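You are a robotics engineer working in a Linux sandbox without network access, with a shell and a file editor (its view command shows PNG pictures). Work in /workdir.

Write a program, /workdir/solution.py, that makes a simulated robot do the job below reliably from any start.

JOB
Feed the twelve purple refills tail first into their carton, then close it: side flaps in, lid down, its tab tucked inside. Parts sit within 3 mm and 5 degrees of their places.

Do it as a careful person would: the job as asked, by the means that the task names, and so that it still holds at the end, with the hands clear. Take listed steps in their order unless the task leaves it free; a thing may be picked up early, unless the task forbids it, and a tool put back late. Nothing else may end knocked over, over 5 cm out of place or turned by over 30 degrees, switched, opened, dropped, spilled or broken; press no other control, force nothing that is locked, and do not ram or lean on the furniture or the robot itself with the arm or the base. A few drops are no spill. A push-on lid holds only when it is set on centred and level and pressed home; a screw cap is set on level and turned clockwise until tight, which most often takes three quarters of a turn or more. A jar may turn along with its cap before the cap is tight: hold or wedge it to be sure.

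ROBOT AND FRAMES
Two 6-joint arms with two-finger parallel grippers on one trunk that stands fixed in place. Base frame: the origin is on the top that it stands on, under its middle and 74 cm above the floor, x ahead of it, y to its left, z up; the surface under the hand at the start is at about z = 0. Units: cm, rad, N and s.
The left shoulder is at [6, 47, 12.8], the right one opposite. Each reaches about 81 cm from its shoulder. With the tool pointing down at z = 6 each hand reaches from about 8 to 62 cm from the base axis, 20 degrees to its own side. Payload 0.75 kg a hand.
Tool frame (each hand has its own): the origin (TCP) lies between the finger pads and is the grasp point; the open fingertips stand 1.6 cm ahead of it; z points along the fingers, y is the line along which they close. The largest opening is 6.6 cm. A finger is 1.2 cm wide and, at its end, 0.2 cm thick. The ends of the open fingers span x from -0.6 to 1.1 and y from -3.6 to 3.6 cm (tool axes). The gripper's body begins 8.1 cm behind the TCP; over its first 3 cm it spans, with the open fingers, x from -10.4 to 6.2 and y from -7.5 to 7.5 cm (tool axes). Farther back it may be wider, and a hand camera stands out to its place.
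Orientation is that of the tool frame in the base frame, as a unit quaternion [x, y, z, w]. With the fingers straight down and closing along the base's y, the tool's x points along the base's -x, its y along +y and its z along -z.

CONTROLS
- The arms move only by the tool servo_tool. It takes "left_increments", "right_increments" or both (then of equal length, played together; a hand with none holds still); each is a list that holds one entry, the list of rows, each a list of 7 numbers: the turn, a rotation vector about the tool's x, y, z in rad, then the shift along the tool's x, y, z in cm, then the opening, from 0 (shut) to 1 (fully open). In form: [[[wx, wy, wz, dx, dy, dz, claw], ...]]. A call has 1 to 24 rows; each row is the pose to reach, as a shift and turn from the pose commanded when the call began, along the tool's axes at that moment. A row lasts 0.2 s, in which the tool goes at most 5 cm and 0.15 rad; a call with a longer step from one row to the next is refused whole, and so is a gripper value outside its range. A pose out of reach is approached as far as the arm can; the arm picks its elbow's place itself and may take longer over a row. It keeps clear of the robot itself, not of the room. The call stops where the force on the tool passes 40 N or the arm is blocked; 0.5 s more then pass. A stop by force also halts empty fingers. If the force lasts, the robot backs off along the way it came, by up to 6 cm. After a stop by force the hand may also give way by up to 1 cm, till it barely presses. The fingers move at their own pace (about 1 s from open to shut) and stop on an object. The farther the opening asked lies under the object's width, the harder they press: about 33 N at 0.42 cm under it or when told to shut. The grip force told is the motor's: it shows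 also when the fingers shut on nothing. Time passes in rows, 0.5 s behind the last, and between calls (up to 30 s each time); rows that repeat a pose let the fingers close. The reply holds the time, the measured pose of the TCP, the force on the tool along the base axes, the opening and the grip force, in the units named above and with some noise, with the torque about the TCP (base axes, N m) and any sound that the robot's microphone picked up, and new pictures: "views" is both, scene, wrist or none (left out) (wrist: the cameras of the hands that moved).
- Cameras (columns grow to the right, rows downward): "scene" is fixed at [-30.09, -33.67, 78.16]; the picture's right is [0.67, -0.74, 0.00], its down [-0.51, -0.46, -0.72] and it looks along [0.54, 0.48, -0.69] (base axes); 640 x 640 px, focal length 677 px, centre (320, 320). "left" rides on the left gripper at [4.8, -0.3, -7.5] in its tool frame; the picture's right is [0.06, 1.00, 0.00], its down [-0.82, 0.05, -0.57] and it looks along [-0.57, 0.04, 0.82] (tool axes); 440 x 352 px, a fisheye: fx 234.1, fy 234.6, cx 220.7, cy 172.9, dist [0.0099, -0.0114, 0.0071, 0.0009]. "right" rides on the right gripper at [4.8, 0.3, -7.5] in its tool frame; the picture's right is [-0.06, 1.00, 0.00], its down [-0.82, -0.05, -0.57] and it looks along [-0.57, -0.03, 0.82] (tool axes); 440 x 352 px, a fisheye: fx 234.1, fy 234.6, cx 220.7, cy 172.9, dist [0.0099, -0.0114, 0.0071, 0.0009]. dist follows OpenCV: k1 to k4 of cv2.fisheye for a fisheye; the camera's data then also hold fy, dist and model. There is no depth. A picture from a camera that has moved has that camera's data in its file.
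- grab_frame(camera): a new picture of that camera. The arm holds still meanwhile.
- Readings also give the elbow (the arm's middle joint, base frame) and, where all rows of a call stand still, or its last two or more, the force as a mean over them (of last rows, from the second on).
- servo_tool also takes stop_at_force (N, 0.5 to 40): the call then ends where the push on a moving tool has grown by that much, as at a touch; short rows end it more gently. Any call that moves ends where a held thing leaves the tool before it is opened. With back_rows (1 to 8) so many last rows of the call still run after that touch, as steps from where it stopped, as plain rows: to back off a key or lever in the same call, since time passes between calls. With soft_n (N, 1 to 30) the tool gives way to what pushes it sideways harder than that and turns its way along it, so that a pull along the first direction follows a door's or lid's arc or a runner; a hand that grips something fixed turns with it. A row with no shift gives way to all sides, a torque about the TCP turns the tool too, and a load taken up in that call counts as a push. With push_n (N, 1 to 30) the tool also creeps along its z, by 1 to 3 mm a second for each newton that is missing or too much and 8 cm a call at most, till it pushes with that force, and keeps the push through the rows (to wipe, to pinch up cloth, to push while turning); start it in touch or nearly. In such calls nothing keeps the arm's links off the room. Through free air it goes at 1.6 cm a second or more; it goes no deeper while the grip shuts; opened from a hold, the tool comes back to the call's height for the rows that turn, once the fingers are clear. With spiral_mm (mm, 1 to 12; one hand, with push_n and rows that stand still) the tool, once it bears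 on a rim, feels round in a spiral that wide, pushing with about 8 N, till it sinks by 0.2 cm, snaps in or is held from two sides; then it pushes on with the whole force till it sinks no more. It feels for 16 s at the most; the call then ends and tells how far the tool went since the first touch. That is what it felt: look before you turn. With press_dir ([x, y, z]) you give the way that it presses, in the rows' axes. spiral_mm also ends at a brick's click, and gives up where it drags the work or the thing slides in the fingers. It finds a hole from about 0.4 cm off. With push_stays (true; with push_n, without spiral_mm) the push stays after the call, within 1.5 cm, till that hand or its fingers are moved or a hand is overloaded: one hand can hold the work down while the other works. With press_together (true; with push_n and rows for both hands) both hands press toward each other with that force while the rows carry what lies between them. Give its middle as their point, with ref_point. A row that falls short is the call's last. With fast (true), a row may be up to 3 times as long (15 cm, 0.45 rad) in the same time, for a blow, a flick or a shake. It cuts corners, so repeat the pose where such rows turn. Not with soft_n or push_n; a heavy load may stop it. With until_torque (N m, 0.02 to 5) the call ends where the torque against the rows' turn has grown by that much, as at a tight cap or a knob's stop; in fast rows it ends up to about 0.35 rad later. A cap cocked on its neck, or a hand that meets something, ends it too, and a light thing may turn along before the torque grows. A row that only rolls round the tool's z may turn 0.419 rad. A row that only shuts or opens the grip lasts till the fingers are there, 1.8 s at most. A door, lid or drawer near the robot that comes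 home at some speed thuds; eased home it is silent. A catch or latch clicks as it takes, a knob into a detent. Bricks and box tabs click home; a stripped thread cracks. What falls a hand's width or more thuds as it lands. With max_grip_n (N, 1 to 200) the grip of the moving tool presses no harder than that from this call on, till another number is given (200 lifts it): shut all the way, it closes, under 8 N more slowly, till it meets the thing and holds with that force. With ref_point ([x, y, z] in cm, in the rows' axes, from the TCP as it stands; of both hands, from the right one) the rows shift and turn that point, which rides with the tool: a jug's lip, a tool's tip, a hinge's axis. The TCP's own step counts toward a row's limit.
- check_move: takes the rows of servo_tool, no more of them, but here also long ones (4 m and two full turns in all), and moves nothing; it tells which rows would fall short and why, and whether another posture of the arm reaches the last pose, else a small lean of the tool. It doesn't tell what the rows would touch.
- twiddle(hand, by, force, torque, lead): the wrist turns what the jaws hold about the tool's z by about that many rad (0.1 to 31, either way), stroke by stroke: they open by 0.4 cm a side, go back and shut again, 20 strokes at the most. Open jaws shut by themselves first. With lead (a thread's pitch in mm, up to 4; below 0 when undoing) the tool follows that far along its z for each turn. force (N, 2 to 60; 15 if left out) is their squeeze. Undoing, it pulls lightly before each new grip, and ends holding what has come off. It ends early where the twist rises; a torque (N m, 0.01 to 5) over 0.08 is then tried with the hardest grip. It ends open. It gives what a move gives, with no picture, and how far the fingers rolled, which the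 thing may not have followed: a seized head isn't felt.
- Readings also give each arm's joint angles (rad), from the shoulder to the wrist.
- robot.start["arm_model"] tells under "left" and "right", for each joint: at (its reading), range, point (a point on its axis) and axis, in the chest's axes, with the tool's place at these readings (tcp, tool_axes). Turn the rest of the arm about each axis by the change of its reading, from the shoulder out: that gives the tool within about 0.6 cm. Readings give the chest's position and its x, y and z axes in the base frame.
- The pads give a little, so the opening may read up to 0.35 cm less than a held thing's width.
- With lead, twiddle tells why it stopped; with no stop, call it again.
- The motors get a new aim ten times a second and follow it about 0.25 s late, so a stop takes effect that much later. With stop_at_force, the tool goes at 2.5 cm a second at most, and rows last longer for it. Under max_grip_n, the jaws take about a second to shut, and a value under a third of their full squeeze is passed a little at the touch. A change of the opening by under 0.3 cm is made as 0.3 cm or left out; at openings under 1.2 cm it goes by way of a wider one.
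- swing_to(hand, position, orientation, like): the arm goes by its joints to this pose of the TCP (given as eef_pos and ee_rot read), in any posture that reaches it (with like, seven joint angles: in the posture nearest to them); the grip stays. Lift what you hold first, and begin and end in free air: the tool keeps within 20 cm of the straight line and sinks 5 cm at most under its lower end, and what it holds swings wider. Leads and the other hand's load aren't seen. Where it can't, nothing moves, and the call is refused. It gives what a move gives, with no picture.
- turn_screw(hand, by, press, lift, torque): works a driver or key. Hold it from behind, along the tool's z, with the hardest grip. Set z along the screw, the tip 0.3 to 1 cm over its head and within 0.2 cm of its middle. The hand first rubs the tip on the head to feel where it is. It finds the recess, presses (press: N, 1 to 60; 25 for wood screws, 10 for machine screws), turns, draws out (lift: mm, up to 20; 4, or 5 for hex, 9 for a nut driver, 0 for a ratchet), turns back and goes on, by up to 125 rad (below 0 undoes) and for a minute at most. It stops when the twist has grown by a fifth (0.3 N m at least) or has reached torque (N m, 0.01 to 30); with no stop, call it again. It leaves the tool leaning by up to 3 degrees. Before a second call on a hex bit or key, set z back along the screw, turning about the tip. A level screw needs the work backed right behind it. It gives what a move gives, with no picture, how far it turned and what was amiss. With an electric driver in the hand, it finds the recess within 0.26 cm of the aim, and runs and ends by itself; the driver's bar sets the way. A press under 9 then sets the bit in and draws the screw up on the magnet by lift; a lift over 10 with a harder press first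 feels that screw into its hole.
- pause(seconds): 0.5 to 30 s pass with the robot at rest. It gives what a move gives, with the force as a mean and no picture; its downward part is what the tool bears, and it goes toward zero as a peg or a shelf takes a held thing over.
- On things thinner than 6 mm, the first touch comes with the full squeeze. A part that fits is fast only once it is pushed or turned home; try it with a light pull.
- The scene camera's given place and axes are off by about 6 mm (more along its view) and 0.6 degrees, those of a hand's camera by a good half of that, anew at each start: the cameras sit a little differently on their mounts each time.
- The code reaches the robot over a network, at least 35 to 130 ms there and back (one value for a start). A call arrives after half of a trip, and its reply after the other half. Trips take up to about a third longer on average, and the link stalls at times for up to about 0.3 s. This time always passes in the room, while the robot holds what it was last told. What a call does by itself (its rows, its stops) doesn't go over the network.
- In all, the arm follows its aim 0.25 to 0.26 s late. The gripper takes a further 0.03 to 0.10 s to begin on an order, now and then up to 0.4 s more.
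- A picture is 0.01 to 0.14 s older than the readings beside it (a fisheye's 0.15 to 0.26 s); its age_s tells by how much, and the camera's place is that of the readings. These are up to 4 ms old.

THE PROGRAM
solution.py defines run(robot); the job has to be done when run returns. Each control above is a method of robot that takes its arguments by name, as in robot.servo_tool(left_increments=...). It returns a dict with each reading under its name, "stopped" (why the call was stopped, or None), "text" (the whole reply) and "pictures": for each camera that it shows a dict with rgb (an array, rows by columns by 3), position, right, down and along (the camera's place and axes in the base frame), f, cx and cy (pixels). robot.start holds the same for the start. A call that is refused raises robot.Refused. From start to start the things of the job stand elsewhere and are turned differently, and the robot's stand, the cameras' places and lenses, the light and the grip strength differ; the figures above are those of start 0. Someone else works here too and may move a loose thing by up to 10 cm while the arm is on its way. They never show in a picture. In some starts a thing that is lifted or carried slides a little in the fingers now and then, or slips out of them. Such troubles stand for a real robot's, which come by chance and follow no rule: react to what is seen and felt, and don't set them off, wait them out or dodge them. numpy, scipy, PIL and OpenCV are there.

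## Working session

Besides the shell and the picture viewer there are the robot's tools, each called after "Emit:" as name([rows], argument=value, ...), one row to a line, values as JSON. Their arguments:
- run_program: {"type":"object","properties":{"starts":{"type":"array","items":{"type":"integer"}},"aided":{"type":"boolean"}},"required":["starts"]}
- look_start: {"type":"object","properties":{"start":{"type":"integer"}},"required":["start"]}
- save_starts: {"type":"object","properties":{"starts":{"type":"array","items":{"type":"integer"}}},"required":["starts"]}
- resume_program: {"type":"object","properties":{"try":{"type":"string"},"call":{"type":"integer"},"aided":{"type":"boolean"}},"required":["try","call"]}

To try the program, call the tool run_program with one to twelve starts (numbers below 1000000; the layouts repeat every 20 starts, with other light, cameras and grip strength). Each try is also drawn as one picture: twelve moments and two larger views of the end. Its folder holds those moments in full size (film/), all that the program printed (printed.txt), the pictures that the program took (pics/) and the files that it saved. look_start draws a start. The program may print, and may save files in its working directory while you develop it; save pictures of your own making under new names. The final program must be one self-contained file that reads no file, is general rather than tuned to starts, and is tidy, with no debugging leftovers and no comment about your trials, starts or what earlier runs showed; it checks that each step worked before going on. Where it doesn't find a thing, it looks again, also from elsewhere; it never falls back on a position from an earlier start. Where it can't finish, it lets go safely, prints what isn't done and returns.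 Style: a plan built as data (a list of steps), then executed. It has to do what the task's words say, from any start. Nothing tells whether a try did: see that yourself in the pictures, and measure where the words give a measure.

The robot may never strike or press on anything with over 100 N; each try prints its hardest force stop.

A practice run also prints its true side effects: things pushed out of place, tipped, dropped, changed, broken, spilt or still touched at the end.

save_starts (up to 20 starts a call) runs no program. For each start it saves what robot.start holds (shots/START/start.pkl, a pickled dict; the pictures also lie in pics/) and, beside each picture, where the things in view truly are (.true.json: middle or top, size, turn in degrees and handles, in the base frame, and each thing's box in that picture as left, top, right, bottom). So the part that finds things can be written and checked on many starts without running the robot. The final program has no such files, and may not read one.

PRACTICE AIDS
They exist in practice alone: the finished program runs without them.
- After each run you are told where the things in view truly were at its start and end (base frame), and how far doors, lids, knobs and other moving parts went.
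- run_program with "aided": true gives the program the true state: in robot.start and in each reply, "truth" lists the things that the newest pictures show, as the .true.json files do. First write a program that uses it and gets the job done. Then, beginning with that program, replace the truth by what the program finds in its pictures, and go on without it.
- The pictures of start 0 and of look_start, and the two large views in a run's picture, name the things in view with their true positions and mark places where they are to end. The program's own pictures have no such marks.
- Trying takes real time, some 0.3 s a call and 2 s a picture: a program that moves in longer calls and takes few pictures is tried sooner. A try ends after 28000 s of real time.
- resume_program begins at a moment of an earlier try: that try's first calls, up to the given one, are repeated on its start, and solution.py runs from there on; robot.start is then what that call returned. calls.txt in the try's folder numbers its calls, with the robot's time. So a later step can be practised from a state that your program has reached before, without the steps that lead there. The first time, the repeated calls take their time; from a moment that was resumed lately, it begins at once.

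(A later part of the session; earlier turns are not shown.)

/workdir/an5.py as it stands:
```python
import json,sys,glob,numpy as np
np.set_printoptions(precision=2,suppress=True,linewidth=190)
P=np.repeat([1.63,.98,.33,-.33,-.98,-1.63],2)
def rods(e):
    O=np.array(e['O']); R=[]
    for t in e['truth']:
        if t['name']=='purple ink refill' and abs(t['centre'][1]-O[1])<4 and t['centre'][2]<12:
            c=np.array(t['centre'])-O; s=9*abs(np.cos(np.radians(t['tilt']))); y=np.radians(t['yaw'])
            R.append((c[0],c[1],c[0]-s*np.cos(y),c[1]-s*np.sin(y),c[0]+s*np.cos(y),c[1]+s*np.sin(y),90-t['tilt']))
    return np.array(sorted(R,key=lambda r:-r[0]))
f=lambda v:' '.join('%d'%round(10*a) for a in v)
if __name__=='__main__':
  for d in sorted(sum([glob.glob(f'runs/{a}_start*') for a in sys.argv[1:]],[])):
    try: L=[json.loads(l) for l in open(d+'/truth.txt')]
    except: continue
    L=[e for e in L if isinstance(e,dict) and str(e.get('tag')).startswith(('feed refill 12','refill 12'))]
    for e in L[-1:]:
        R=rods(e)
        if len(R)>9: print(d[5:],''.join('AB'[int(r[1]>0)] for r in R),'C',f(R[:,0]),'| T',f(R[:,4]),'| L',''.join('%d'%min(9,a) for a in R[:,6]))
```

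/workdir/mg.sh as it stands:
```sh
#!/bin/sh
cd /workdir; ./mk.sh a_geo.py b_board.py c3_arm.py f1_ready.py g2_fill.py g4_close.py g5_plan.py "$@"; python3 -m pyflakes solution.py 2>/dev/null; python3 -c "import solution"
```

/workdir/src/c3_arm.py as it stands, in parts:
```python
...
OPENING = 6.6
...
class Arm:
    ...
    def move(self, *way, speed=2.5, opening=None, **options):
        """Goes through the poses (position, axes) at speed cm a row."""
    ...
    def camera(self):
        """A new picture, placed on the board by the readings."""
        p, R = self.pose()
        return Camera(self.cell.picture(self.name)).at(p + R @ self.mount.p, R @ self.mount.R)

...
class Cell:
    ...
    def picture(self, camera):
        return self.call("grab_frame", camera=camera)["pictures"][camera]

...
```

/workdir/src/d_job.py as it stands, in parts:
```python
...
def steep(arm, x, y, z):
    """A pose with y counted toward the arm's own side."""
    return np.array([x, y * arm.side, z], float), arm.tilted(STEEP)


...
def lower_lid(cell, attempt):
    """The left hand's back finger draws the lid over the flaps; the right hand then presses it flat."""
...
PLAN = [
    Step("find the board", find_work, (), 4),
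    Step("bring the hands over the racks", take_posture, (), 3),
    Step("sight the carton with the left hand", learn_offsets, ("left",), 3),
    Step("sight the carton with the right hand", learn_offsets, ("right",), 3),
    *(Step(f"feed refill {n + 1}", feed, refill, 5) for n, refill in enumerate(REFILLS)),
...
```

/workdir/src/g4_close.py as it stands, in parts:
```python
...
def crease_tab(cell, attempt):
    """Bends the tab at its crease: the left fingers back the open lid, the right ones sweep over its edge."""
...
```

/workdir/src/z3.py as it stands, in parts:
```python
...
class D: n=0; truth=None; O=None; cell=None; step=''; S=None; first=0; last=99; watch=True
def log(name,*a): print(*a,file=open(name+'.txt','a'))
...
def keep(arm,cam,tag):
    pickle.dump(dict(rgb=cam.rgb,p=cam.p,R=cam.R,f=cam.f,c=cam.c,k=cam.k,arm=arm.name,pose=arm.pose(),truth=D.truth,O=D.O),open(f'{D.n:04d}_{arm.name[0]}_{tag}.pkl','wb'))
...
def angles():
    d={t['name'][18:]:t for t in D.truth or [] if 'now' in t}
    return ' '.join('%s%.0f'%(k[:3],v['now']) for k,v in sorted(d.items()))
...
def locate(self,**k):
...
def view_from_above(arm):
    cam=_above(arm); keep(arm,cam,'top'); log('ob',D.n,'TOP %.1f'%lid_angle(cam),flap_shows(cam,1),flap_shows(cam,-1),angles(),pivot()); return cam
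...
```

```bash
cd /workdir; cat src/g2_fill.py src/g4_close.py src/g5_plan.py src/z3.py
```

```text
# ---------------------------------------------------------------- the refills

GRASP = 18.0               # the height at which a refill is taken from its rack
CARRY = 22.8               # the height at which a refill's tail travels
LEAN = 2.1                 # degrees by which a refill is set down leaning toward the hinge


class Load:
    """A refill that hangs by its head in an arm's fingers: its tail and its axis in the tool frame."""

    def __init__(self, arm, slot):
        self.arm, self.slot = arm, slot
        p, R = arm.pose()
        self.tail = R.T @ (np.array([*slot, SLOT_FOOT]) - p) * [1, 0, 1]
        self.up = unit(R[2] * [1, 0, 1])

    def where(self):
        p, R = self.arm.pose()
        return p + R @ self.tail, R @ self.up

    def pose(self, tail, lean=0.0):
        R = turn([0, np.radians(lean), 0]) @ axes([0, 0, 1], [0, 1, 0]) @ axes(self.up, self.arm.tilted(STEEP)[1]).T
        return np.asarray(tail, float) - R @ self.tail, R

    def bring(self, goal, within, tries, speed, lean=0.0):
        for _ in range(tries):
            tail, up = self.where()
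            if (abs(tail - goal) < within).all() and abs(up[:2] - [np.radians(lean), 0]).max() < 0.011:
                break
            self.arm.move(self.pose(goal, lean), speed=speed)

    def inspect(self, view):
        """Checks in a scene picture that the refill is there and hangs as it was taken."""
        tail, up = self.where()
        angle = swing_of(view, tail + LENGTH * up, up)
        if angle is None and self.arm.width() < 0.08:
            raise Dropped("the fingers hold no refill")
        if angle is not None and abs(angle) > np.radians(3.5):
            swung = turn(self.arm.pose()[1][0] * [0, angle, 0])
            self.tail, self.up = swung @ self.tail, swung @ self.up
            raise Trouble("the refill has swung in the fingers")


def pick(arm):
    """Draws the outermost refill on the arm's side out of its rack."""
    slot = next((slot for slot in arm.cell.slots if slot[1] * arm.side > 0), None)
    if slot is None:
        raise Trouble("no refill is left in the racks on this side")
    x, y = slot[0], abs(slot[1])
    over, head = steep(arm, x, y + 0.6, 22.3), steep(arm, x, y + 0.6, GRASP)
    arm.move(steep(arm, x, y, 26), over, opening=2.6)
    arm.cell.survey()
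    arm.look()
    arm.settle(over, 0.3, 1)
    arm.move(head, speed=1.2)
    arm.settle(head, 0.15, 2)
    arm.look()
    arm.grip(0, 5)
    arm.load = Load(arm, slot)
    arm.cell.slots.remove(slot)
    p, R = arm.pose()
    arm.move((p + [0, 0, 6], R), speed=1.2)


def enter(load, x, y):
    """Carries the refill round the flap, and dips its tail into the mouth at x and y."""
    arm = load.arm
    here = load.where()[0]
    arm.move(load.pose([*here[:2], CARRY]))
    around = [(-3.8, 7 * arm.side), (-3.8, y)] if abs(here[1]) > 4 else []
    arm.move(*(load.pose([*spot, CARRY]) for spot in around + [(x, y)]))
    arm.move(load.pose([x, y, RIM + 1.4]), speed=1)
    view = arm.cell.survey()
    arm.look()
    load.inspect(view)
    load.bring([x, y, RIM + 0.8], [0.15, 0.2, 0.6], 6, 1)
    arm.move(load.pose([x, y, RIM - 1.8]), speed=0.5)
    if load.where()[0][2] > RIM - 1.1:
        arm.move(load.pose(load.where()[0] - [0, 0, 0.8]), speed=0.5)
    if load.where()[0][2] > RIM - 1.0:
        raise Trouble("the refill's tail has caught at the mouth")


def lower(load, x, y, height):
    """Slides the refill down in front of the others, and sets its tail over x and y."""
    arm = load.arm
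    mouth, low, out = load.where()[0][0], max(x - 0.4, -2.1), np.sign(y)
    middle = mouth + (low - mouth) * (0.5 if low < mouth else 0.3)
    arm.move(load.pose([mouth, 0.9 * out, 17]), load.pose([middle, 1.05 * out, 14], 0.5),
             load.pose([low, 1.1 * out, 8], 1.3), load.pose([low, 1.1 * out, height + 0.9], LEAN), speed=0.8)
    arm.locate()
    load.bring([max(x - 0.25, -2.1), 1.1 * out, height], [0.25, 0.2, 0.3], 3, 0.4, LEAN)
    if load.where()[0][2] > height + 1:
        raise Trouble("the refill does not slide down")
    arm.creep(load.tail, [x, y])


def let_go(arm, tight):
    """Opens a little and draws off. A refill that a tight place holds up is taken again and pushed down."""
    arm.load = None
    arm.grip(0.8)
    p, R = arm.pose()
    if tight:
        arm.grip(0)
        arm.move((p - [0, 0, 0.9], R), speed=0.5)
        arm.grip(0.8)
    arm.move((p + [0, 0, 2.5], R), speed=1)
    arm.move(steep(arm, 0.3, 0, 26), opening=5.3)
    arm.locate()
    arm.move(steep(arm, 0, 12, 27))


def feed(cell, attempt, hand, mouth, place, height):
    """One refill from its rack to its place, which is in the row across from the hand."""
    arm = cell.arms[hand]
    for other in cell.arms.values():
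        if other is not arm and abs(other.pose()[0][1]) < 22:
            park(other)
    try:
        if arm.load is None:
            pick(arm)
        enter(arm.load, max(mouth - 0.3 * attempt, -1.8), -0.6 * arm.side)
    except Dropped:
        cell.slots.insert(0, arm.load.slot)
        arm.load = None
        raise
    with suppress(Dropped):        # from here on, it can only fall into the carton
        lower(arm.load, place, -1.22 * arm.side, height)
    let_go(arm, tight=place < -1.9)


# ---------------------------------------------------------------- the closure
# The carton stands loosely, and a jolt would tip the refills. So the arms keep still
# wherever they can, and the fingers do the work by opening and closing.

HINGE = np.array([2.03, 0.1])              # of the lid: x, and height over the rim


def fingertip(arm, R, x, y, height, opening=0.0):
    """The pose that has the front finger's lowest corner at x and y, and that high over the rim."""
    across = R[:, 1] * np.sign(R[0, 1])
    return np.array([x, y * arm.side, RIM + height]) + across * opening / 2 - R @ TIP, R


def flat(arm, x, y, height, opening, twist, tilt=64):
    """Fingers that come from the side, twisted so that the back one is the higher."""
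    return fingertip(arm, arm.tilted(tilt) @ turn([0, 0, np.radians(twist) * arm.side]), x, y, height, opening)


def rolled(arm, x, height, opening, roll):
    """Fingers that come from above, their ends swung forward by roll."""
    return fingertip(arm, arm.tilted(STEEP, -roll), x, 0, height, opening)


def corner(arm, opening):
    """Where the front finger's lowest corner is at this opening: x, y and height over the rim."""
    p, R = arm.pose()
    return p + R @ TIP - R[:, 1] * np.sign(R[0, 1]) * opening / 2 - [0, 0, RIM]


def ease_fingers(arm, opening):
    """Opens or closes as slowly as the gripper can, the arm at rest."""
    steps = int(abs(opening - arm.opening) / 0.305)
    arm.play([(*arm.aim, arm.slack)] * steps, np.linspace(arm.opening, opening, steps + 1)[1:].tolist())


def work_fingers(arm, reached, first=1.3, last=OPENING):
    """Opens or closes slowly, the arm at rest, until the front finger's corner has reached a place."""
    ease_fingers(arm, next((w for w in np.linspace(first, last, 100) if reached(corner(arm, w))), last))


def lid_under(tip):
    """The angle, in degrees, of a lid that leans against the lower finger, whose corner is at tip."""
    x, z = (tip[[0, 2]] + [[-1.4, 0.48], [-0.5, 0.08]] - HINGE).T
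    return np.degrees(np.arctan2(z, -x) - np.arcsin(np.minimum(1, 0.15 / np.hypot(x, z)))).min()


def press_lid(arm, *angles):
    for angle in angles:
        work_fingers(arm, lambda tip: lid_under(tip) < angle)


def press_home(arm, firmer):
    """Opens the fingers step by step until the lower one sinks no more, then by firmer, and lifts it off."""
    heights = [corner(arm, arm.width())[2]]
    while arm.opening < OPENING - 0.3 and (len(heights) < 3 or heights[-3] - heights[-1] > 0.1):
        arm.grip(arm.opening + 0.3, 2)
        heights.append(corner(arm, arm.width())[2])
    ease_fingers(arm, min(OPENING, arm.opening + firmer))
    ease_fingers(arm, 3)


def stand_by(arm):
    arm.move((np.array([0, 14 * arm.side, 27]), arm.tilted(FLAT)), opening=OPENING)


def view_from_above(arm):
    arm.move(steep(arm, 0, -1, 27), opening=OPENING)
    return arm.look()


def crease_tab(cell, attempt):
    """Bends the tab at its crease: the left fingers back the open lid, the right ones sweep over its edge."""
    left, right = cell.arms.values()
    for arm in (left, right):
        arm.move(steep(arm, 0, 10, 28), opening=5)
        arm.look()
    anvil = flat(left, 3.68, 1.85, 2.5, 0, 56, 68)
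    left.move(flat(left, 2.5, 3.5, 5, 0, 56, 68), opening=0)
    left.locate()
    left.move(flat(left, 2.7, 1.85, 3, 0, 56, 68), anvil, speed=0.7)
    left.settle(anvil)
    right.move(rolled(right, 6, 7, 0, 35), opening=0)
    right.locate()
    right.move(rolled(right, 6.3, 3.5, 0, 35), speed=1)
    right.settle(rolled(right, 6.3, 3.5, 0, 35))
    for x, height, speed in ((4.9, 3.6, 0.3), (4.1, 3.9, 0.25), (3.6, 3.8, 0.15), (3.2, 3.6, 0.15)):
        right.move(rolled(right, x, height, 0, 35), speed=speed)
    right.move(rolled(right, 3.6, 6, 0, 35), steep(right, 1, 7, 28), speed=1)
    left.move(flat(left, 3, 4.5, 3.4, 0, 56, 68), speed=0.7)
    left.move(steep(left, 0, 9, 28))
    stand_by(right)


def fold_flap(cell, attempt, hand, x, opening, twist):
    """Sweeps the flap on the hand's side inward with the front finger, which stays on it."""
    arm = cell.arms[hand]
    stand_by(arm)
    cell.survey()
    arm.look()
    arm.move(flat(arm, -1, 6, 2, opening, twist), opening=opening)
    arm.locate()
    outside, under, bent, down = (flat(arm, x, y, height, opening, twist)
                                  for y, height in ((5.2, 0.9), (3.6, 0.9), (2.2, 1.5), (0.9, 0.65)))
    arm.move(outside)
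    arm.locate()
    arm.settle(outside)
    arm.move(under, bent, speed=0.5)
    arm.move(down, speed=0.5)
    arm.relax()
    arm.locate()
    if np.linalg.norm(arm.pose()[0] - down[0]) > 0.8:
        raise Trouble("the finger has not got onto the flap")


def slide_off(arm, rise):
    p, R = arm.pose()
    arm.move((p + [0, 1.5 * arm.side, rise], R), (p + [0, 4.5 * arm.side, 2 * rise], R), speed=0.4)


def take_lid(arm):
    """Brings the fingers over the half-shut lid, one above the other, so that opening them presses it down."""
    p, R = over = flat(arm, -0.1, 1.5, 0.2, 6.0, 67, 82)
    arm.move((p + [0, 4 * arm.side, 1.2], R), opening=4)
    arm.locate(noise=0.6)          # little of the board shows from here, so what does must count for more
    arm.move((p + [0, 0, 1.2], R), speed=1, opening=0)
    arm.move(over, speed=0.5)
    arm.locate(noise=0.6)
    arm.settle(over, 0.2)
    arm.relax()
    arm.grip(1.3)
    arm.locate(noise=0.6)


def lower_lid(cell, attempt):
    """The left hand's back finger draws the lid over the flaps; the right hand then takes it over."""
    left, right = cell.arms.values()
    for height, opening, twist in ((0.75, 4.2, 24), (0.65, 3.0, 32)):
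        left.glide(flat(left, -0.5, 0.9, height, opening, twist), opening)
    work_fingers(right, lambda tip: tip[2] < 0.36, 5.2)
    for height, opening, twist in ((0.5, 2.3, 38), (0.5, 1.65, 40)):
        left.glide(flat(left, -0.5, 0.9, height, opening, twist), opening)
    left.relax()
    slide_off(right, 0.5)
    take_lid(right)
    slide_off(left, 0.3)


def pinch_tab(arm, x, height, roll):
    """Stands the open fingers astride the lid, and closes them until the front one has pushed the tab to x."""
    above = rolled(arm, -2.8, 3.8, OPENING, roll)
    arm.move(steep(arm, -3, 7, 25))
    arm.move((above[0] + [0, 4 * arm.side, 0.6], above[1]), opening=OPENING)
    arm.locate()
    arm.move(above)
    arm.locate()
    arm.settle(above)
    arm.move(rolled(arm, -2.8, height + 0.2, OPENING, roll), speed=0.3)
    arm.relax()
    arm.locate()
    work_fingers(arm, lambda tip: tip[0] > -2.4, OPENING, 4.6)
    excess = corner(arm, 4.8)[2] - height
    if excess > 0.12:
        p, R = arm.pose()
        arm.move((p - [0, 0, excess], R), speed=0.2)
        arm.relax()
    work_fingers(arm, lambda tip: tip[0] > x, OPENING, 4.6 if roll > 0 else 4.1)


def leave_tab(arm, roll):
    arm.grip(min(OPENING, arm.opening + 0.35), 2)
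    arm.grip(OPENING, 2)
    arm.move(rolled(arm, -3.3, 3, OPENING, roll), speed=1)
    arm.move(steep(arm, 0, 4, 26))


def tuck_tab(cell, attempt):
    """The right hand holds the lid ajar, the left turns the tab under, and the right presses both home."""
    left, right = cell.arms.values()
    if attempt > 0:
        left.move(steep(left, 0, 9, 28))
        stand_by(right)
        take_lid(right)
    press_lid(right, 38, 29)
    pinch_tab(left, -2.06, 0.4, 13)
    press_lid(right, 20, 12, 6 - 4 * attempt)
    leave_tab(left, 13)
    press_home(right, 0.7 * attempt)
    stand_by(right)
    cell.call("pause", seconds=2)
    if lid_angle(view_from_above(left)) > 4:
        raise Trouble("the lid does not stay down, so its tab is not home")


def clear_hands(cell, attempt):
    for arm in cell.arms.values():
        park(arm)


# ---------------------------------------------------------------- the plan

Step = namedtuple("Step", "words action arguments tries")

# The carton fills from the hinge forward, the two rows taking turns to go first.
# Each refill: the hand, the x at which it enters, the x of its tail, and the height it is let go at.
REFILLS = [(("left", "right", "right", "left")[n % 4], min(-0.2, 0.22 - 0.17 * n),
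            min(1.0, 1.15 - 0.59 * (n // 2) - 0.2 * (n % 2)), 5.6 if n < 4 else 5.1) for n in range(12)]

PLAN = [
    Step("find the board", find_work, (), 4),
    Step("bring the hands over the racks", take_posture, (), 3),
    Step("sight the carton with the left hand", learn_offsets, ("left",), 3),
    Step("sight the carton with the right hand", learn_offsets, ("right",), 3),
    *(Step(f"feed refill {n + 1}", feed, refill, 6) for n, refill in enumerate(REFILLS)),
    Step("crease the tab", crease_tab, (), 2),
    Step("fold in the right flap", fold_flap, ("right", 0.1, 5.6, 80), 3),
    Step("fold in the left flap", fold_flap, ("left", -0.5, OPENING, 20), 3),
    Step("bring the lid down", lower_lid, (), 1),
    Step("tuck in the tab", tuck_tab, (), 5),
    Step("clear the hands", clear_hands, (), 2),
]


def withdraw(arm):
    """Lifts the hand straight up, clear of the work; an empty hand first loosens its fingers."""
    p, R = arm.pose()
    if arm.load is None:
        arm.grip(min(OPENING, arm.width() + 1), max_grip_n=200)
        lifted = p + [0, 0, max(0.0, 27 - p[2])]
        arm.move((lifted, R), (lifted + [0, 5 * arm.side * (abs(p[1]) < 10), 0], R), speed=1)
    else:
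        arm.move((p + [0, 0, max(0.0, CARRY - arm.load.where()[0][2])], R), speed=1)


def put_back(arm):
    """Stands the refill in hand in its rack again. The fingers open only once its tail is in the slot."""
    load = arm.load
    here, (x, y) = load.where()[0], load.slot
    arm.move(*(load.pose([*spot, CARRY]) for spot in ((-3.8, here[1]), (-3.8, 7 * arm.side), (x, y))))
    for dx, dy in ((0, 0), (0, 0.3), (0, -0.3), (0.2, 0), (-0.2, 0), (0, 0.6), (0, -0.6)):
        arm.move(load.pose([x + dx, y + dy, RACK + 3]), speed=1.2)
        arm.locate()
        load.bring([x + dx, y + dy, RACK + 0.7], [0.1, 0.12, 0.4], 6, 0.6)
        arm.move(load.pose([x + dx, y + dy, RACK - 1.5]), speed=0.4)
        if load.where()[0][2] < RACK - 0.8:
            arm.move(load.pose([x, y, SLOT_FOOT + 0.5]), speed=0.5)
            arm.load = None
            break
    withdraw(arm)


def carry_out(cell, step):
    """Tries a step until it has worked; False where it never does."""
    for attempt in range(step.tries):
        try:
            step.action(cell, attempt, *step.arguments)
            return True
        except (Trouble, cell.robot.Refused) as trouble:
            print(f"{step.words}: {trouble}")
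        for arm in reversed(cell.arms.values()):
            if arm.name in step.arguments or not step.arguments:
                with suppress(Trouble, cell.robot.Refused):
                    withdraw(arm)
    return False


def run(robot):
    cell = Cell(robot)
    for number, step in enumerate(PLAN):
        if not carry_out(cell, step):
            for arm in cell.arms.values():
                with suppress(Trouble, robot.Refused):
                    withdraw(arm)
                    if arm.load is not None:
                        put_back(arm)
            print("Not done:", "; ".join(left.words for left in PLAN[number:]))
            return
    print("Done: twelve refills are in the carton, and it is closed.")

# ---- development hooks
import pickle,sys,zlib,base64,json
np.set_printoptions(precision=2,suppress=True,linewidth=170)
class D: n=0; truth=None; O=None; cell=None; step=''; S=None; first=0; last=99; watch=True
def log(name,*a): print(*a,file=open(name+'.txt','a'))
_call=Cell.call
def call(self,control,**a):
    r=_call(self,control,**a); D.n+=1; D.cell=self
    if D.O is None and self.robot.start.get('truth'):
        for t in self.robot.start['truth']:
            if t['name'].endswith('lid'): D.O=np.array([18.8,t['pivot'][1],0])
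    if r.get('truth') and control=='grab_frame': D.truth=r['truth']
    if r.get('stopped'): print(f'[{D.n}] STOP',D.step,r['stopped'][:70])
    return r
Cell.call=call
def keep(arm,cam,tag):
    pickle.dump(dict(rgb=cam.rgb,p=cam.p,R=cam.R,f=cam.f,c=cam.c,k=cam.k,arm=arm.name,pose=arm.pose(),truth=D.truth,O=D.O),open(f'{D.n:04d}_{arm.name[0]}_{tag}.pkl','wb'))
def dump(tag):
    if D.truth: log('truth',json.dumps(dict(tag=tag,n=D.n,O=D.O.tolist(),truth=D.truth)))
def rods():
    if not D.truth: return []
    T=[(*(np.array(t['centre'])-D.O),t['tilt'],(t['yaw']+90)%180-90) for t in D.truth if t['name']=='purple ink refill']
    return sorted([r for r in T if abs(r[1])<4 and r[2]<20],key=lambda r:-r[0])
def pivot():
    for t in D.truth or []:
        if t['name'].endswith('lid'): return 'c%+.0f%+.0f'%tuple(10*(np.array(t['pivot'])-D.O-[2.1,0,0])[:2])
    return 'c?'
def leans():
    S=rods()
    return pivot()+' '+' '.join('%d'%round(10*r[0]) for r in S)+' L'+''.join('%d'%min(9,abs(90-r[3])) for r in S)+' y'+''.join('%d'%max(0,round(abs(r[1])*10-10)) for r in S)
def angles():
    d={t['name'][18:]:t for t in D.truth or [] if 'now' in t}
    return ' '.join('%s%.0f'%(k[:3],v['now']) for k,v in sorted(d.items()))
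def tips(a):
    p,R=a.pose(); c=R[:,1]*np.sign(R[0,1]); w=a.width()
    return 'F%s w%.2f'%((p+R@TIP-c*w/2)-[0,0,RIM],w)
def watch(arm,tag):
    if D.watch and D.truth:
        arm.cell.picture('scene'); dump(tag)
        log('ob',D.n,arm.name[0],tag,tips(arm),angles(),pivot(),'L'+''.join('%d'%min(9,abs(90-r[3])) for r in rods()))
def after(name,tag=None,who=None):
    f=globals()[name]
    def g(*a,**k):
        r=f(*a,**k); watch(a[0] if isinstance(a[0],Arm) else a[0].arms[who or a[2]],tag or name); return r
    globals()[name]=g
_locate=Arm.locate
def locate(self,**k):
    p0,R0=self.pose(); cam=_locate(self,**k); p,R=self.pose(); by=sys._getframe(1).f_code.co_name
    log('locate',f'[{D.n}] {self.name[0]} {D.step}','LOST' if cam is None else '',p,'jump',p-p0,np.degrees(turn_of(R@R0.T)).round(1))
    if by=='let_go': dump(D.step); log('fill',D.n,D.step[12:],leans()); keep(self,cam or self.camera(),'fill')
    if by=='lower' and self.load and D.truth:
        tail,up=self.load.where(); mid=tail+9*up; c=min(rods(),key=lambda t:np.linalg.norm(t[:3]-mid))
        log('held',D.n,D.step,self.name[0],'low',np.array(c[:3])-mid,c[3])
    if by=='look' and sys._getframe(2).f_code.co_name=='crease_tab' and cam: keep(self,cam,'tab0')
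    return cam
Arm.locate=locate
_above=view_from_above
def view_from_above(arm):
    cam=_above(arm); keep(arm,cam,'top'); log('ob',D.n,'TOP %.1f'%lid_angle(cam),flap_shows(cam,1),flap_shows(cam,-1),angles(),pivot()); return cam
_inspect=Load.inspect
def inspect(self,view):
    if D.truth:
        tail,up=self.where(); mid=tail+9*up
        c,tilt=min([(np.array(t['centre'])-D.O,t['tilt']) for t in D.truth if t['name']=='purple ink refill'],key=lambda t:np.linalg.norm(t[0]-mid))
        log('held',D.n,D.step,self.arm.name[0],'mouth',c-mid,tilt,'w %.2f'%self.arm.width())
    return _inspect(self,view)
Load.inspect=inspect
def state_of(cell,number):
    cam=lambda c:{k:v for k,v in c.__dict__.items() if k!='rgb'}
    d=dict(cell=dict({k:v for k,v in cell.__dict__.items() if k not in('robot','state','arms')},view=cam(cell.view)),O=D.O,n=D.n,number=number,arms={h:dict({k:v for k,v in a.__dict__.items() if k not in('cell','mount','offsets','given','brightest')},
        mount=cam(a.mount),offsets=(a.offsets.seen,a.offsets.firmness,a.offsets.pull)) for h,a in cell.arms.items()})
    print('STATE',D.n,repr(base64.b85encode(zlib.compress(pickle.dumps(d)))),file=open(f'state_{number}_{D.n}.txt','w'))
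def restore(robot,S):
    S=pickle.loads(zlib.decompress(base64.b85decode(S)))
    def cam(d): m=Camera.__new__(Camera); m.__dict__.update(d); m.rgb=np.zeros((352,440,3),np.uint8); return m
    cell=Cell.__new__(Cell); cell.robot=robot; cell.state=dict(robot.start); cell.__dict__.update(S['cell']); cell.view=cam(cell.view); cell.arms={}
    if 'left_eef_pos' not in robot.start: cell.state.update(robot.pause(seconds=.5))
    D.n=S['n']; D.O=S['O']; D.first=S['number']
    for h,s in S['arms'].items():
        a=Arm.__new__(Arm); a.cell=cell; s=dict(s); a.mount=cam(s.pop('mount')); a.offsets=o=Offsets(); o.seen,o.firmness,o.pull=s.pop('offsets'); a.__dict__.update(s); cell.arms[h]=a
        firm=block_diag(*o.firmness); inv=np.linalg.inv(np.eye(len(firm))+firm@o.kernel(o.seen,o.seen)); o.weights,o.gain=inv@np.concatenate(o.pull),inv@firm
    return cell
_carry=carry_out
def carry_out(cell,step):
    number=PLAN.index(step)+D.first; D.step=step.words
    if number in (4,16) and cell.view is not None: state_of(cell,number)
    ok=_carry(cell,step)
    if 16<=number<20: watch(cell.arms[step.arguments[0] if step.arguments else 'right'],'== '+step.words)
    return ok
after('work_fingers','fingers'); after('slide_off'); after('press_home')
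_run=run
def run(robot):
    global Cell
    if D.S:
        cell=restore(robot,D.S); Cell=lambda robot:cell; del PLAN[:D.first]
    del PLAN[D.last-D.first:]
    _run(robot); print(angles())

after('leave_tab')
_glide=Arm.glide
def glide(self,*a,**k):
    _glide(self,*a,**k); watch(self,'glide')
Arm.glide=glide
def crease2(cell,attempt):
    crease_tab(cell,attempt); a=cell.arms['right']; keep(a,cell.survey(),'tabscene'); keep(a,a.look(),'tab1'); a=cell.arms['left']; keep(a,a.look(),'tab1'); dump('creased')
PLAN[16]=PLAN[16]._replace(action=crease2)
```

```bash
cd /workdir; ./mg.sh; cp solution.py final_v3.py; grep -n "def \|^[A-Z]" src/d_job.py | sed -n 1,80p; sed -n '/^def pinch_tab/,/^def clear_hands/p' src/d_job.py; sed -n '/^def lower_lid/,/^def pinch/p' src/d_job.py; ls tries 2>/dev/null | tail -3; ls
```

```text
5:STEEP, FLAT = 40, 68       # degrees by which the fingers lean from straight down
8:def steep(arm, x, y, z):
13:def park(arm):
17:def find_work(cell, attempt):
24:def take_posture(cell, attempt):
40:def learn_offsets(cell, attempt, hand):
52:GRASP = 18.0               # the height at which a refill is taken from its rack
53:CARRY = 22.8               # the height at which a refill's tail travels
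54:LEAN = 2.1                 # degrees by which a refill is set down leaning toward the hinge
60:    def __init__(self, arm, slot):
66:    def where(self):
70:    def pose(self, tail, lean=0.0):
74:    def bring(self, goal, within, tries, speed, lean=0.0):
81:    def inspect(self, view):
93:def pick(arm):
114:def enter(load, x, y):
132:def lower(load, x, y, height):
146:def let_go(arm, tight):
161:def feed(cell, attempt, hand, mouth, place, height):
182:PINCH = 4.45               # the opening that stands the tab upright under the lid
185:def fingertip(arm, R, x, y, height, opening):
191:def flat(arm, x, y, height, opening=0.0, twist=10):
196:def astride(arm, x, height, opening, roll):
201:def stand_by(arm):
205:def view_from_above(arm):
210:def fold_flap(cell, attempt, hand, x, opening, twist):
231:def meet_lid(arm):
239:def lid_under(arm):
246:def press_lid(arm, depth):
256:def lower_lid(cell, attempt):
274:def hold_lid(arm, height):
284:def pinch_tab(arm, holder, overlap):
313:def sink_tab(arm, pincher):
327:def tuck_tab(cell, attempt):
344:def clear_hands(cell, attempt):
351:Step = namedtuple("Step", "words action arguments tries")
355:REFILLS = [(("left", "right", "right", "left")[n % 4], min(-0.2, 0.22 - 0.17 * n),
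358:PLAN = [
372:def withdraw(arm):
383:def put_back(arm):
400:def carry_out(cell, step):
415:def run(robot):
def pinch_tab(arm, holder, overlap):
    """Squeezes gently from the tab's edge to the back wall, while the holder lets the crease rise.

    The front finger reaches down past a straight tab's edge by overlap, so that its pad takes it.
    """
    above = astride(arm, -3.65, 3.8, OPENING, 15)
    arm.move((above[0] + [0, 4 * arm.side, 0.6], above[1]))
    arm.locate()
    arm.move(above)
    arm.locate()
    arm.settle(above)
    lid = np.radians(lid_under(holder))
    height = np.clip(LID * np.sin(lid) + TAB * np.sin(lid - 0.21) - overlap, 0.5, 1.3)
    beside = astride(arm, -3.55, height, OPENING, 15)
    arm.move(beside, speed=0.8)
    arm.locate()
    arm.settle(beside)
    arm.glide(astride(arm, -2.85, height - 0.15, 5.4, 15), 5.4, pressing=True, max_grip_n=5)
    arm.glide(astride(arm, -2.3, 0.6, PINCH, 13), PINCH, pressing=True)
    for _ in range(4):
        if arm.width() > PINCH + 0.3 and lid_under(holder) < 28:
            p, R = holder.pose()
            holder.move((p + [0, 0, 0.3], R), speed=0.3)
            arm.grip(PINCH, 6)
    if arm.width() > PINCH + 0.3:
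        raise Trouble("the tab does not fold")
    arm.glide(astride(arm, -2.1, 0.35, PINCH, 11), PINCH, max_grip_n=1.5)


def sink_tab(arm, pincher):
    """Lowers the lid until the pinched tab has entered behind the front wall; the pinch then lets go."""
    if lid_under(arm) > 31:
        raise Trouble("the lid stands too high to be pressed")
    arm.glide(flat(arm, -1.0, 1.2, 0.3))
    if lid_under(arm) > 14:
        pincher.grip(PINCH + 0.32)
        arm.glide(flat(arm, -1.0, 1.2, 0), pressing=True)
    if lid_under(arm) > 16:
        raise Trouble("the lid does not go down")
    pincher.glide(astride(pincher, -2.5, 1.5, 5.4, 12), 5.4, pressing=True)
    pincher.move(steep(pincher, 0, 4, 26), opening=OPENING, max_grip_n=200)


def tuck_tab(cell, attempt):
    """The right hand holds the lid ajar, the left pinches the tab under, and the right presses both home."""
    left, right = cell.arms.values()
    height, overlap = (1.4, 0.5) if attempt % 4 == 0 else (1.5, 0.9)     # a tab that was bent before hangs lower
    tucked = attempt > 0 and lid_angle(view_from_above(left)) < 10
    left.move(steep(left, 0, 12, 28), opening=OPENING)
    cell.survey()
    hold_lid(right, height)
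    if not tucked:
        pinch_tab(left, right, overlap)
        sink_tab(right, left)
    press_lid(right, -0.3)
    cell.call("pause", seconds=2)
    if lid_angle(view_from_above(left)) > 4:
        raise Trouble("the lid does not stay down, so its tab is not home")


def clear_hands(cell, attempt):
def lower_lid(cell, attempt):
    """The left hand's back finger draws the lid over the flaps; the right hand then presses it flat."""
    left, right = cell.arms.values()
    for x, opening, twist in ((-0.6, 4.0, 20), (-0.7, 3.0, 24), (-0.9, 2.1, 24)):
        left.glide(flat(left, x, 1.4, 0.55, opening, twist), opening)
    right.move(flat(right, -0.9, 2.8, 0.9), speed=0.5)
    right.move(flat(right, -0.9, 5, 1.5), speed=1)
    meet_lid(right)
    left.move(flat(left, -0.9, 3, 0.8, 2.8, 24), opening=2.8, speed=0.5)
    left.move(flat(left, -1.2, 5.5, 1.2, 2.8, 24), speed=1)
    right.glide(flat(right, -0.7, 1.2, 1.4), pressing=True)
    press_lid(right, 0.1)
    left.move(steep(left, 0, 7, 27))
    camera = view_from_above(left)
    if lid_angle(camera) > 62 or flap_shows(camera, 1) or flap_shows(camera, -1):
        raise Trouble("the lid does not lie over both flaps")


def hold_lid(arm, height):
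    """Holds the lid ajar under the fingertips."""
    arm.move(flat(arm, -3, 6, 3.4, OPENING), opening=OPENING)
    arm.locate()
    meet_lid(arm)
    arm.glide(flat(arm, -0.8, 1.2, height), pressing=True)
    arm.locate()
    arm.settle(flat(arm, -0.8, 1.2, height))


def pinch_tab(arm, holder, overlap):
__pycache__
an1.py
an2.py
an3.py
an4.py
an5.py
an6.py
an7.py
an8.py
an9.py
ba.pkl
ba.py
cl.sh
cy.py
dev
dump.py
fc.py
final_v1.py
final_v2.py
final_v3.py
fl.py
fs.py
ft.py
fu.py
hd0.py
hd1.py
hd2.py
hs.py
hv.py
ik.py
lib.py
mf.sh
mg.sh
mk.sh
mont.py
ob2.py
obs.py
ov.py
pics
pv.py
runs
score.py
shots
show.py
sim1.py
sim2.py
sim3.py
sol_exp150.py
solution.py
src
src_old1
src_old2
src_old3
src_old4
st.sh
start0
sw.py
sx.py
sy.py
t1.py
t10.py
t11.py
t12.py
t13.py
t14.py
t15.py
t16.py
t17.py
t18.py
t19.py
t2.py
t20.py
t21.py
t22.py
t23.py
t24.py
t25.py
t26.py
t27.py
t28.py
t29.py
t3.py
t30.py
t31.py
t32.py
t33.py
t34.py
t35.py
t36.py
t37.py
t38.py
t39.py
t4.py
t40.py
t41.py
t42.py
t43.py
t44.py
t45.py
t46.py
t47.py
t48.py
t49.py
t5.py
t50.py
t51.py
t52.py
t53.py
t54.py
t55.py
t6.py
t7.py
t8.py
t9.py
tl.py
tv.py
v
v.png
vw.py
```

```bash
cd /workdir; cat an7.py; cat an8.py; cat an9.py; cat vw.py
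```

```text
import json,sys,glob,numpy as np
from an5 import *
def rods2(e):
    R=rods(e)
    O=np.array(e['O']); piv=[t['pivot'] for t in e['truth'] if t['name'].endswith('lid')]
    return R
def dev(R):
    if len(R)!=12 or (R[:,1]>0).sum()!=6: return ''
    D=[]
    for s in(-1,1):
        S=R[R[:,1]*s>0]; D+=list(np.hypot(S[:,0]-P[::2],abs(S[:,1])-1.3))
    return 'worst %.2f bad %d'%(max(D),sum(d>.3 for d in D))
def line(R): return ' '.join((''.join('AB'[int(r[1]>0)] for r in R),'C',f(R[:,0]),'| T',f(R[:,4]),'| L',''.join('%d'%min(9,a) if a>=0 else 'abcdefghi'[min(8,int(-a)-1)] for a in R[:,6]),'y',''.join('%d'%max(0,round(abs(a)*10-10)) for a in R[:,1]),dev(R)))
def lean(R): return ''.join('%d'%min(9,a) if a>=0 else 'abcdefghi'[min(8,int(-a)-1)] for a in R[:,6])
if __name__=='__main__':
  for d in sorted(sum([glob.glob(f'runs/{a}_start*') for a in sys.argv[1:]],[])):
    try: L=[json.loads(l) for l in open(d+'/truth.txt')]
    except: continue
    pr=[l[:60] for l in open(d+'/printed.txt').read().splitlines()]
    print(d[5:],'|'.join(f'{pr.count(l)}x {l}' if pr.count(l)>1 else l for l in dict.fromkeys(pr) if not l.startswith('Done')))
    k=[i for i,e in enumerate(L) if e['tag']=='feed refill 12']
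    k=k[-1] if k else 0
    R0=rods(L[k]); print('  fill',line(R0)) if len(R0) else 0
    full=[e for e in L[k+1:] if len(rods(e))==12]
    if full: print('  last',line(rods(full[-1])),full[-1]['tag'][-9:])
    out=[];prev=None
    for e in L[k+1:]:
        R=rods(e)
        lid=[t['now'] for t in e['truth'] if t['name'].endswith('lid')]
        if len(R) and lean(R)!=prev: out.append('%s%.0f:%s'%(e['tag'].replace('== ','').replace('fold in the ','')[:2],lid[0] if lid else -1,lean(R))); prev=lean(R)
    print('    ',' '.join(out))
import json,sys,glob,numpy as np
from an5 import *
def ordered(R):
    A=R[R[:,1]<0]; B=R[R[:,1]>0]
    if len(A)!=6 or len(B)!=6: return None
    return np.array([r for k in range(6) for r in ((A[k],B[k]) if k%2==0 else (B[k],A[k]))])
def shift(e):
    O=np.array(e['O']); c=[np.array(t['centre'])-O for t in e['truth'] if t['name']=='purple ink refill carton']
    p=[np.array(t['pivot'])-O-[2.1,0,0] for t in e['truth'] if t['name'].endswith('lid')]
    return (c[0][:2] if c else np.zeros(2)),(p[0][:2] if p else np.zeros(2))
if __name__=='__main__':
  S={};G=[]
  for d in sorted(sum([glob.glob(f'runs/{a}_start*') for a in sys.argv[1:]],[])):
    try: L=[json.loads(l) for l in open(d+'/truth.txt')]
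    except: continue
    k=[i for i,e in enumerate(L) if e['tag']=='feed refill 12']
    if not k: continue
    for e in L[k[-1]:]:
        R=ordered(rods(e))
        if R is None: continue
        tag='fill' if e['tag'].startswith('feed') else 'creased' if 'crease' in e['tag'] else 'later'
        S.setdefault(tag,[]).append((R,shift(e)))
    M=[ordered(rods(e)) for e in L[k[-1]:]]; M=[m for m in M if m is not None]
    if M:
        m=np.mean(M,0); G.append(m)
        print(d[9:],len(M),'dx',' '.join('%3d'%round(100*v) for v in m[:,0]-P),' y',' '.join('%3d'%round(100*v) for v in abs(m[:,1])),' worst %.2f'%np.hypot(m[:,0]-P,abs(m[:,1])-1.3).max())
  for tag,v in S.items():
    M=np.array([a for a,b in v]); print(tag,len(v),'carton',np.mean([b[0] for a,b in v],0),'pivot',np.mean([b[1] for a,b in v],0))
    print('  dx',(M[:,:,0]-P).mean(0)); print('  y ',abs(M[:,:,1]).mean(0)); print('  T ',M[:,:,4].mean(0)); print('  H ',M[:,:,2].mean(0))
  G=np.array(G); ys=abs(G[:,0::2,1])+abs(G[:,1::2,1]); c=G[:,0::2,0]-G[:,1::2,0]; s=G[:,1:-1:2,0]-G[:,2::2,0]
  for lo,hi in((0,2.25),(2.25,2.35),(2.35,2.45),(2.45,2.53),(2.53,2.7)):
    m=(ys>=lo)&(ys<hi); m[:,0]=False; m2=m[:,:-1]
    if m.any(): print('ysum',lo,hi,m.sum(),'c %.2f'%c[m].mean(),'next s %.2f'%(s[m2].mean() if m2.any() else 0),'prev s %.2f'%s[m[:,1:]].mean())
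import json,sys,glob,numpy as np
from an5 import *
def order(R,n,seq):
    A=list(R[R[:,1]<0]); B=list(R[R[:,1]>0]); s=seq[:n]
    if len(A)!=s.count('A') or len(B)!=s.count('B'): return None
    return np.array([(A if ch=='A' else B).pop(0) for ch in s])
seq=sys.argv[1]; S={}
for d in sorted(sum([glob.glob(f'runs/{a}_start*') for a in sys.argv[2:]],[])):
    try: L=[json.loads(l) for l in open(d+'/truth.txt')]
    except: continue
    for e in L:
        t=e['tag']; n=int(t.split()[-1]) if t.startswith('feed') else 12
        R=rods(e); R=order(R,n,seq) if len(R) else None
        if R is None: continue
        S.setdefault(n if t.startswith('feed') else 13 if 'crease' in t else 14,[]).append(R)
g=lambda v:' '.join('%4d'%round(100*a) for a in v)
for n in sorted(S):
    M=np.array(S[n]); k=M.shape[1]
    print('%2d(%2d) dx'%(n,len(M)),g(M[:,:,0].mean(0)-P[:k]).ljust(60),'L',' '.join('%.1f'%a for a in M[:,:,6].mean(0)))
for n in (8,10,11,12,14):
    if n in S: M=np.array(S[n]); print('%2d     y '%n,g(abs(M[:,:,1]).mean(0)).ljust(60),'sd',g(abs(M[:,:,1]).std(0)))
if 14 in S: print('       sd',g(np.array(S[14])[:,:,0].std(0)))
import sys,pickle,numpy as np,cv2
sys.path.insert(0,'.')
import final_v2 as F
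def cam(d):
    c=F.Camera.__new__(F.Camera); c.rgb,c.p,c.R,c.f,c.c,c.k=d['rgb'],d['p'],d['R'],d['f'],d['c'],d['k']; return c
def ortho(c,z=19.5,s=60):
    X,Y=np.meshgrid(np.arange(3,-3,-1/s),np.arange(3.2,-3.2,-1/s),indexing='ij')
    uv=c.project(np.stack([X,Y,X*0+z],-1)).astype(np.float32)
    return cv2.remap(c.rgb,uv[...,0],uv[...,1],cv2.INTER_CUBIC)
if __name__=='__main__':
    ims=[]
    for f in sys.argv[1:]:
        d=pickle.load(open(f,'rb')); c=cam(d); o=ortho(c); print(f,c.p.round(2))
        o=(255*(o/255.)**.6).astype(np.uint8)
        ims.append(o)
    while len(ims)%3 and len(ims)>3: ims.append(ims[0]*0)
    out=np.vstack([np.hstack(ims[i:i+3]) for i in range(0,len(ims),3)])
    cv2.imwrite('v.png',out[...,::-1])
```

```bash
cd /workdir; cat > src/e100.py <<'EOF'

def views(cell,tag):
    a=cell.arms['left']
    for x in (3,7.5):
        a.move(steep(a,x,-1,28.5),opening=OPENING); cam=a.locate(); cell.picture('scene')
        keep(a,cam or a.camera(),f'{tag}_{int(x)}'); log('ob',D.n,tag,x,cam is not None,angles())
    a.move(steep(a,0,10,28))
def crease3(cell,attempt):
    views(cell,'pre'); crease_tab(cell,attempt); views(cell,'post')
def lid3(cell,attempt):
    lower_lid(cell,attempt); a=cell.arms['left']; a.move(steep(a,0,7,27)); view_from_above(a)
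PLAN[16]=PLAN[16]._replace(action=crease3)
PLAN[19]=PLAN[19]._replace(action=lid3)
del PLAN[4:16]
D.watch=False
EOF
./mg.sh z3.py e100.py; sed -n '/^PLAN = /,/^]/p' src/d_job.py
```

```text
PLAN = [
    Step("find the board", find_work, (), 4),
    Step("bring the hands over the racks", take_posture, (), 3),
    Step("sight the carton with the left hand", learn_offsets, ("left",), 3),
    Step("sight the carton with the right hand", learn_offsets, ("right",), 3),
    *(Step(f"feed refill {n + 1}", feed, refill, 5) for n, refill in enumerate(REFILLS)),
    Step("fold in the right flap", fold_flap, ("right", -0.9, 0.0, 10), 3),
    Step("fold in the left flap", fold_flap, ("left", -0.6, OPENING, 16), 3),
    Step("bring the lid down", lower_lid, (), 1),
    Step("tuck in the tab", tuck_tab, (), 8),
    Step("clear the hands", clear_hands, (), 2),
]
```

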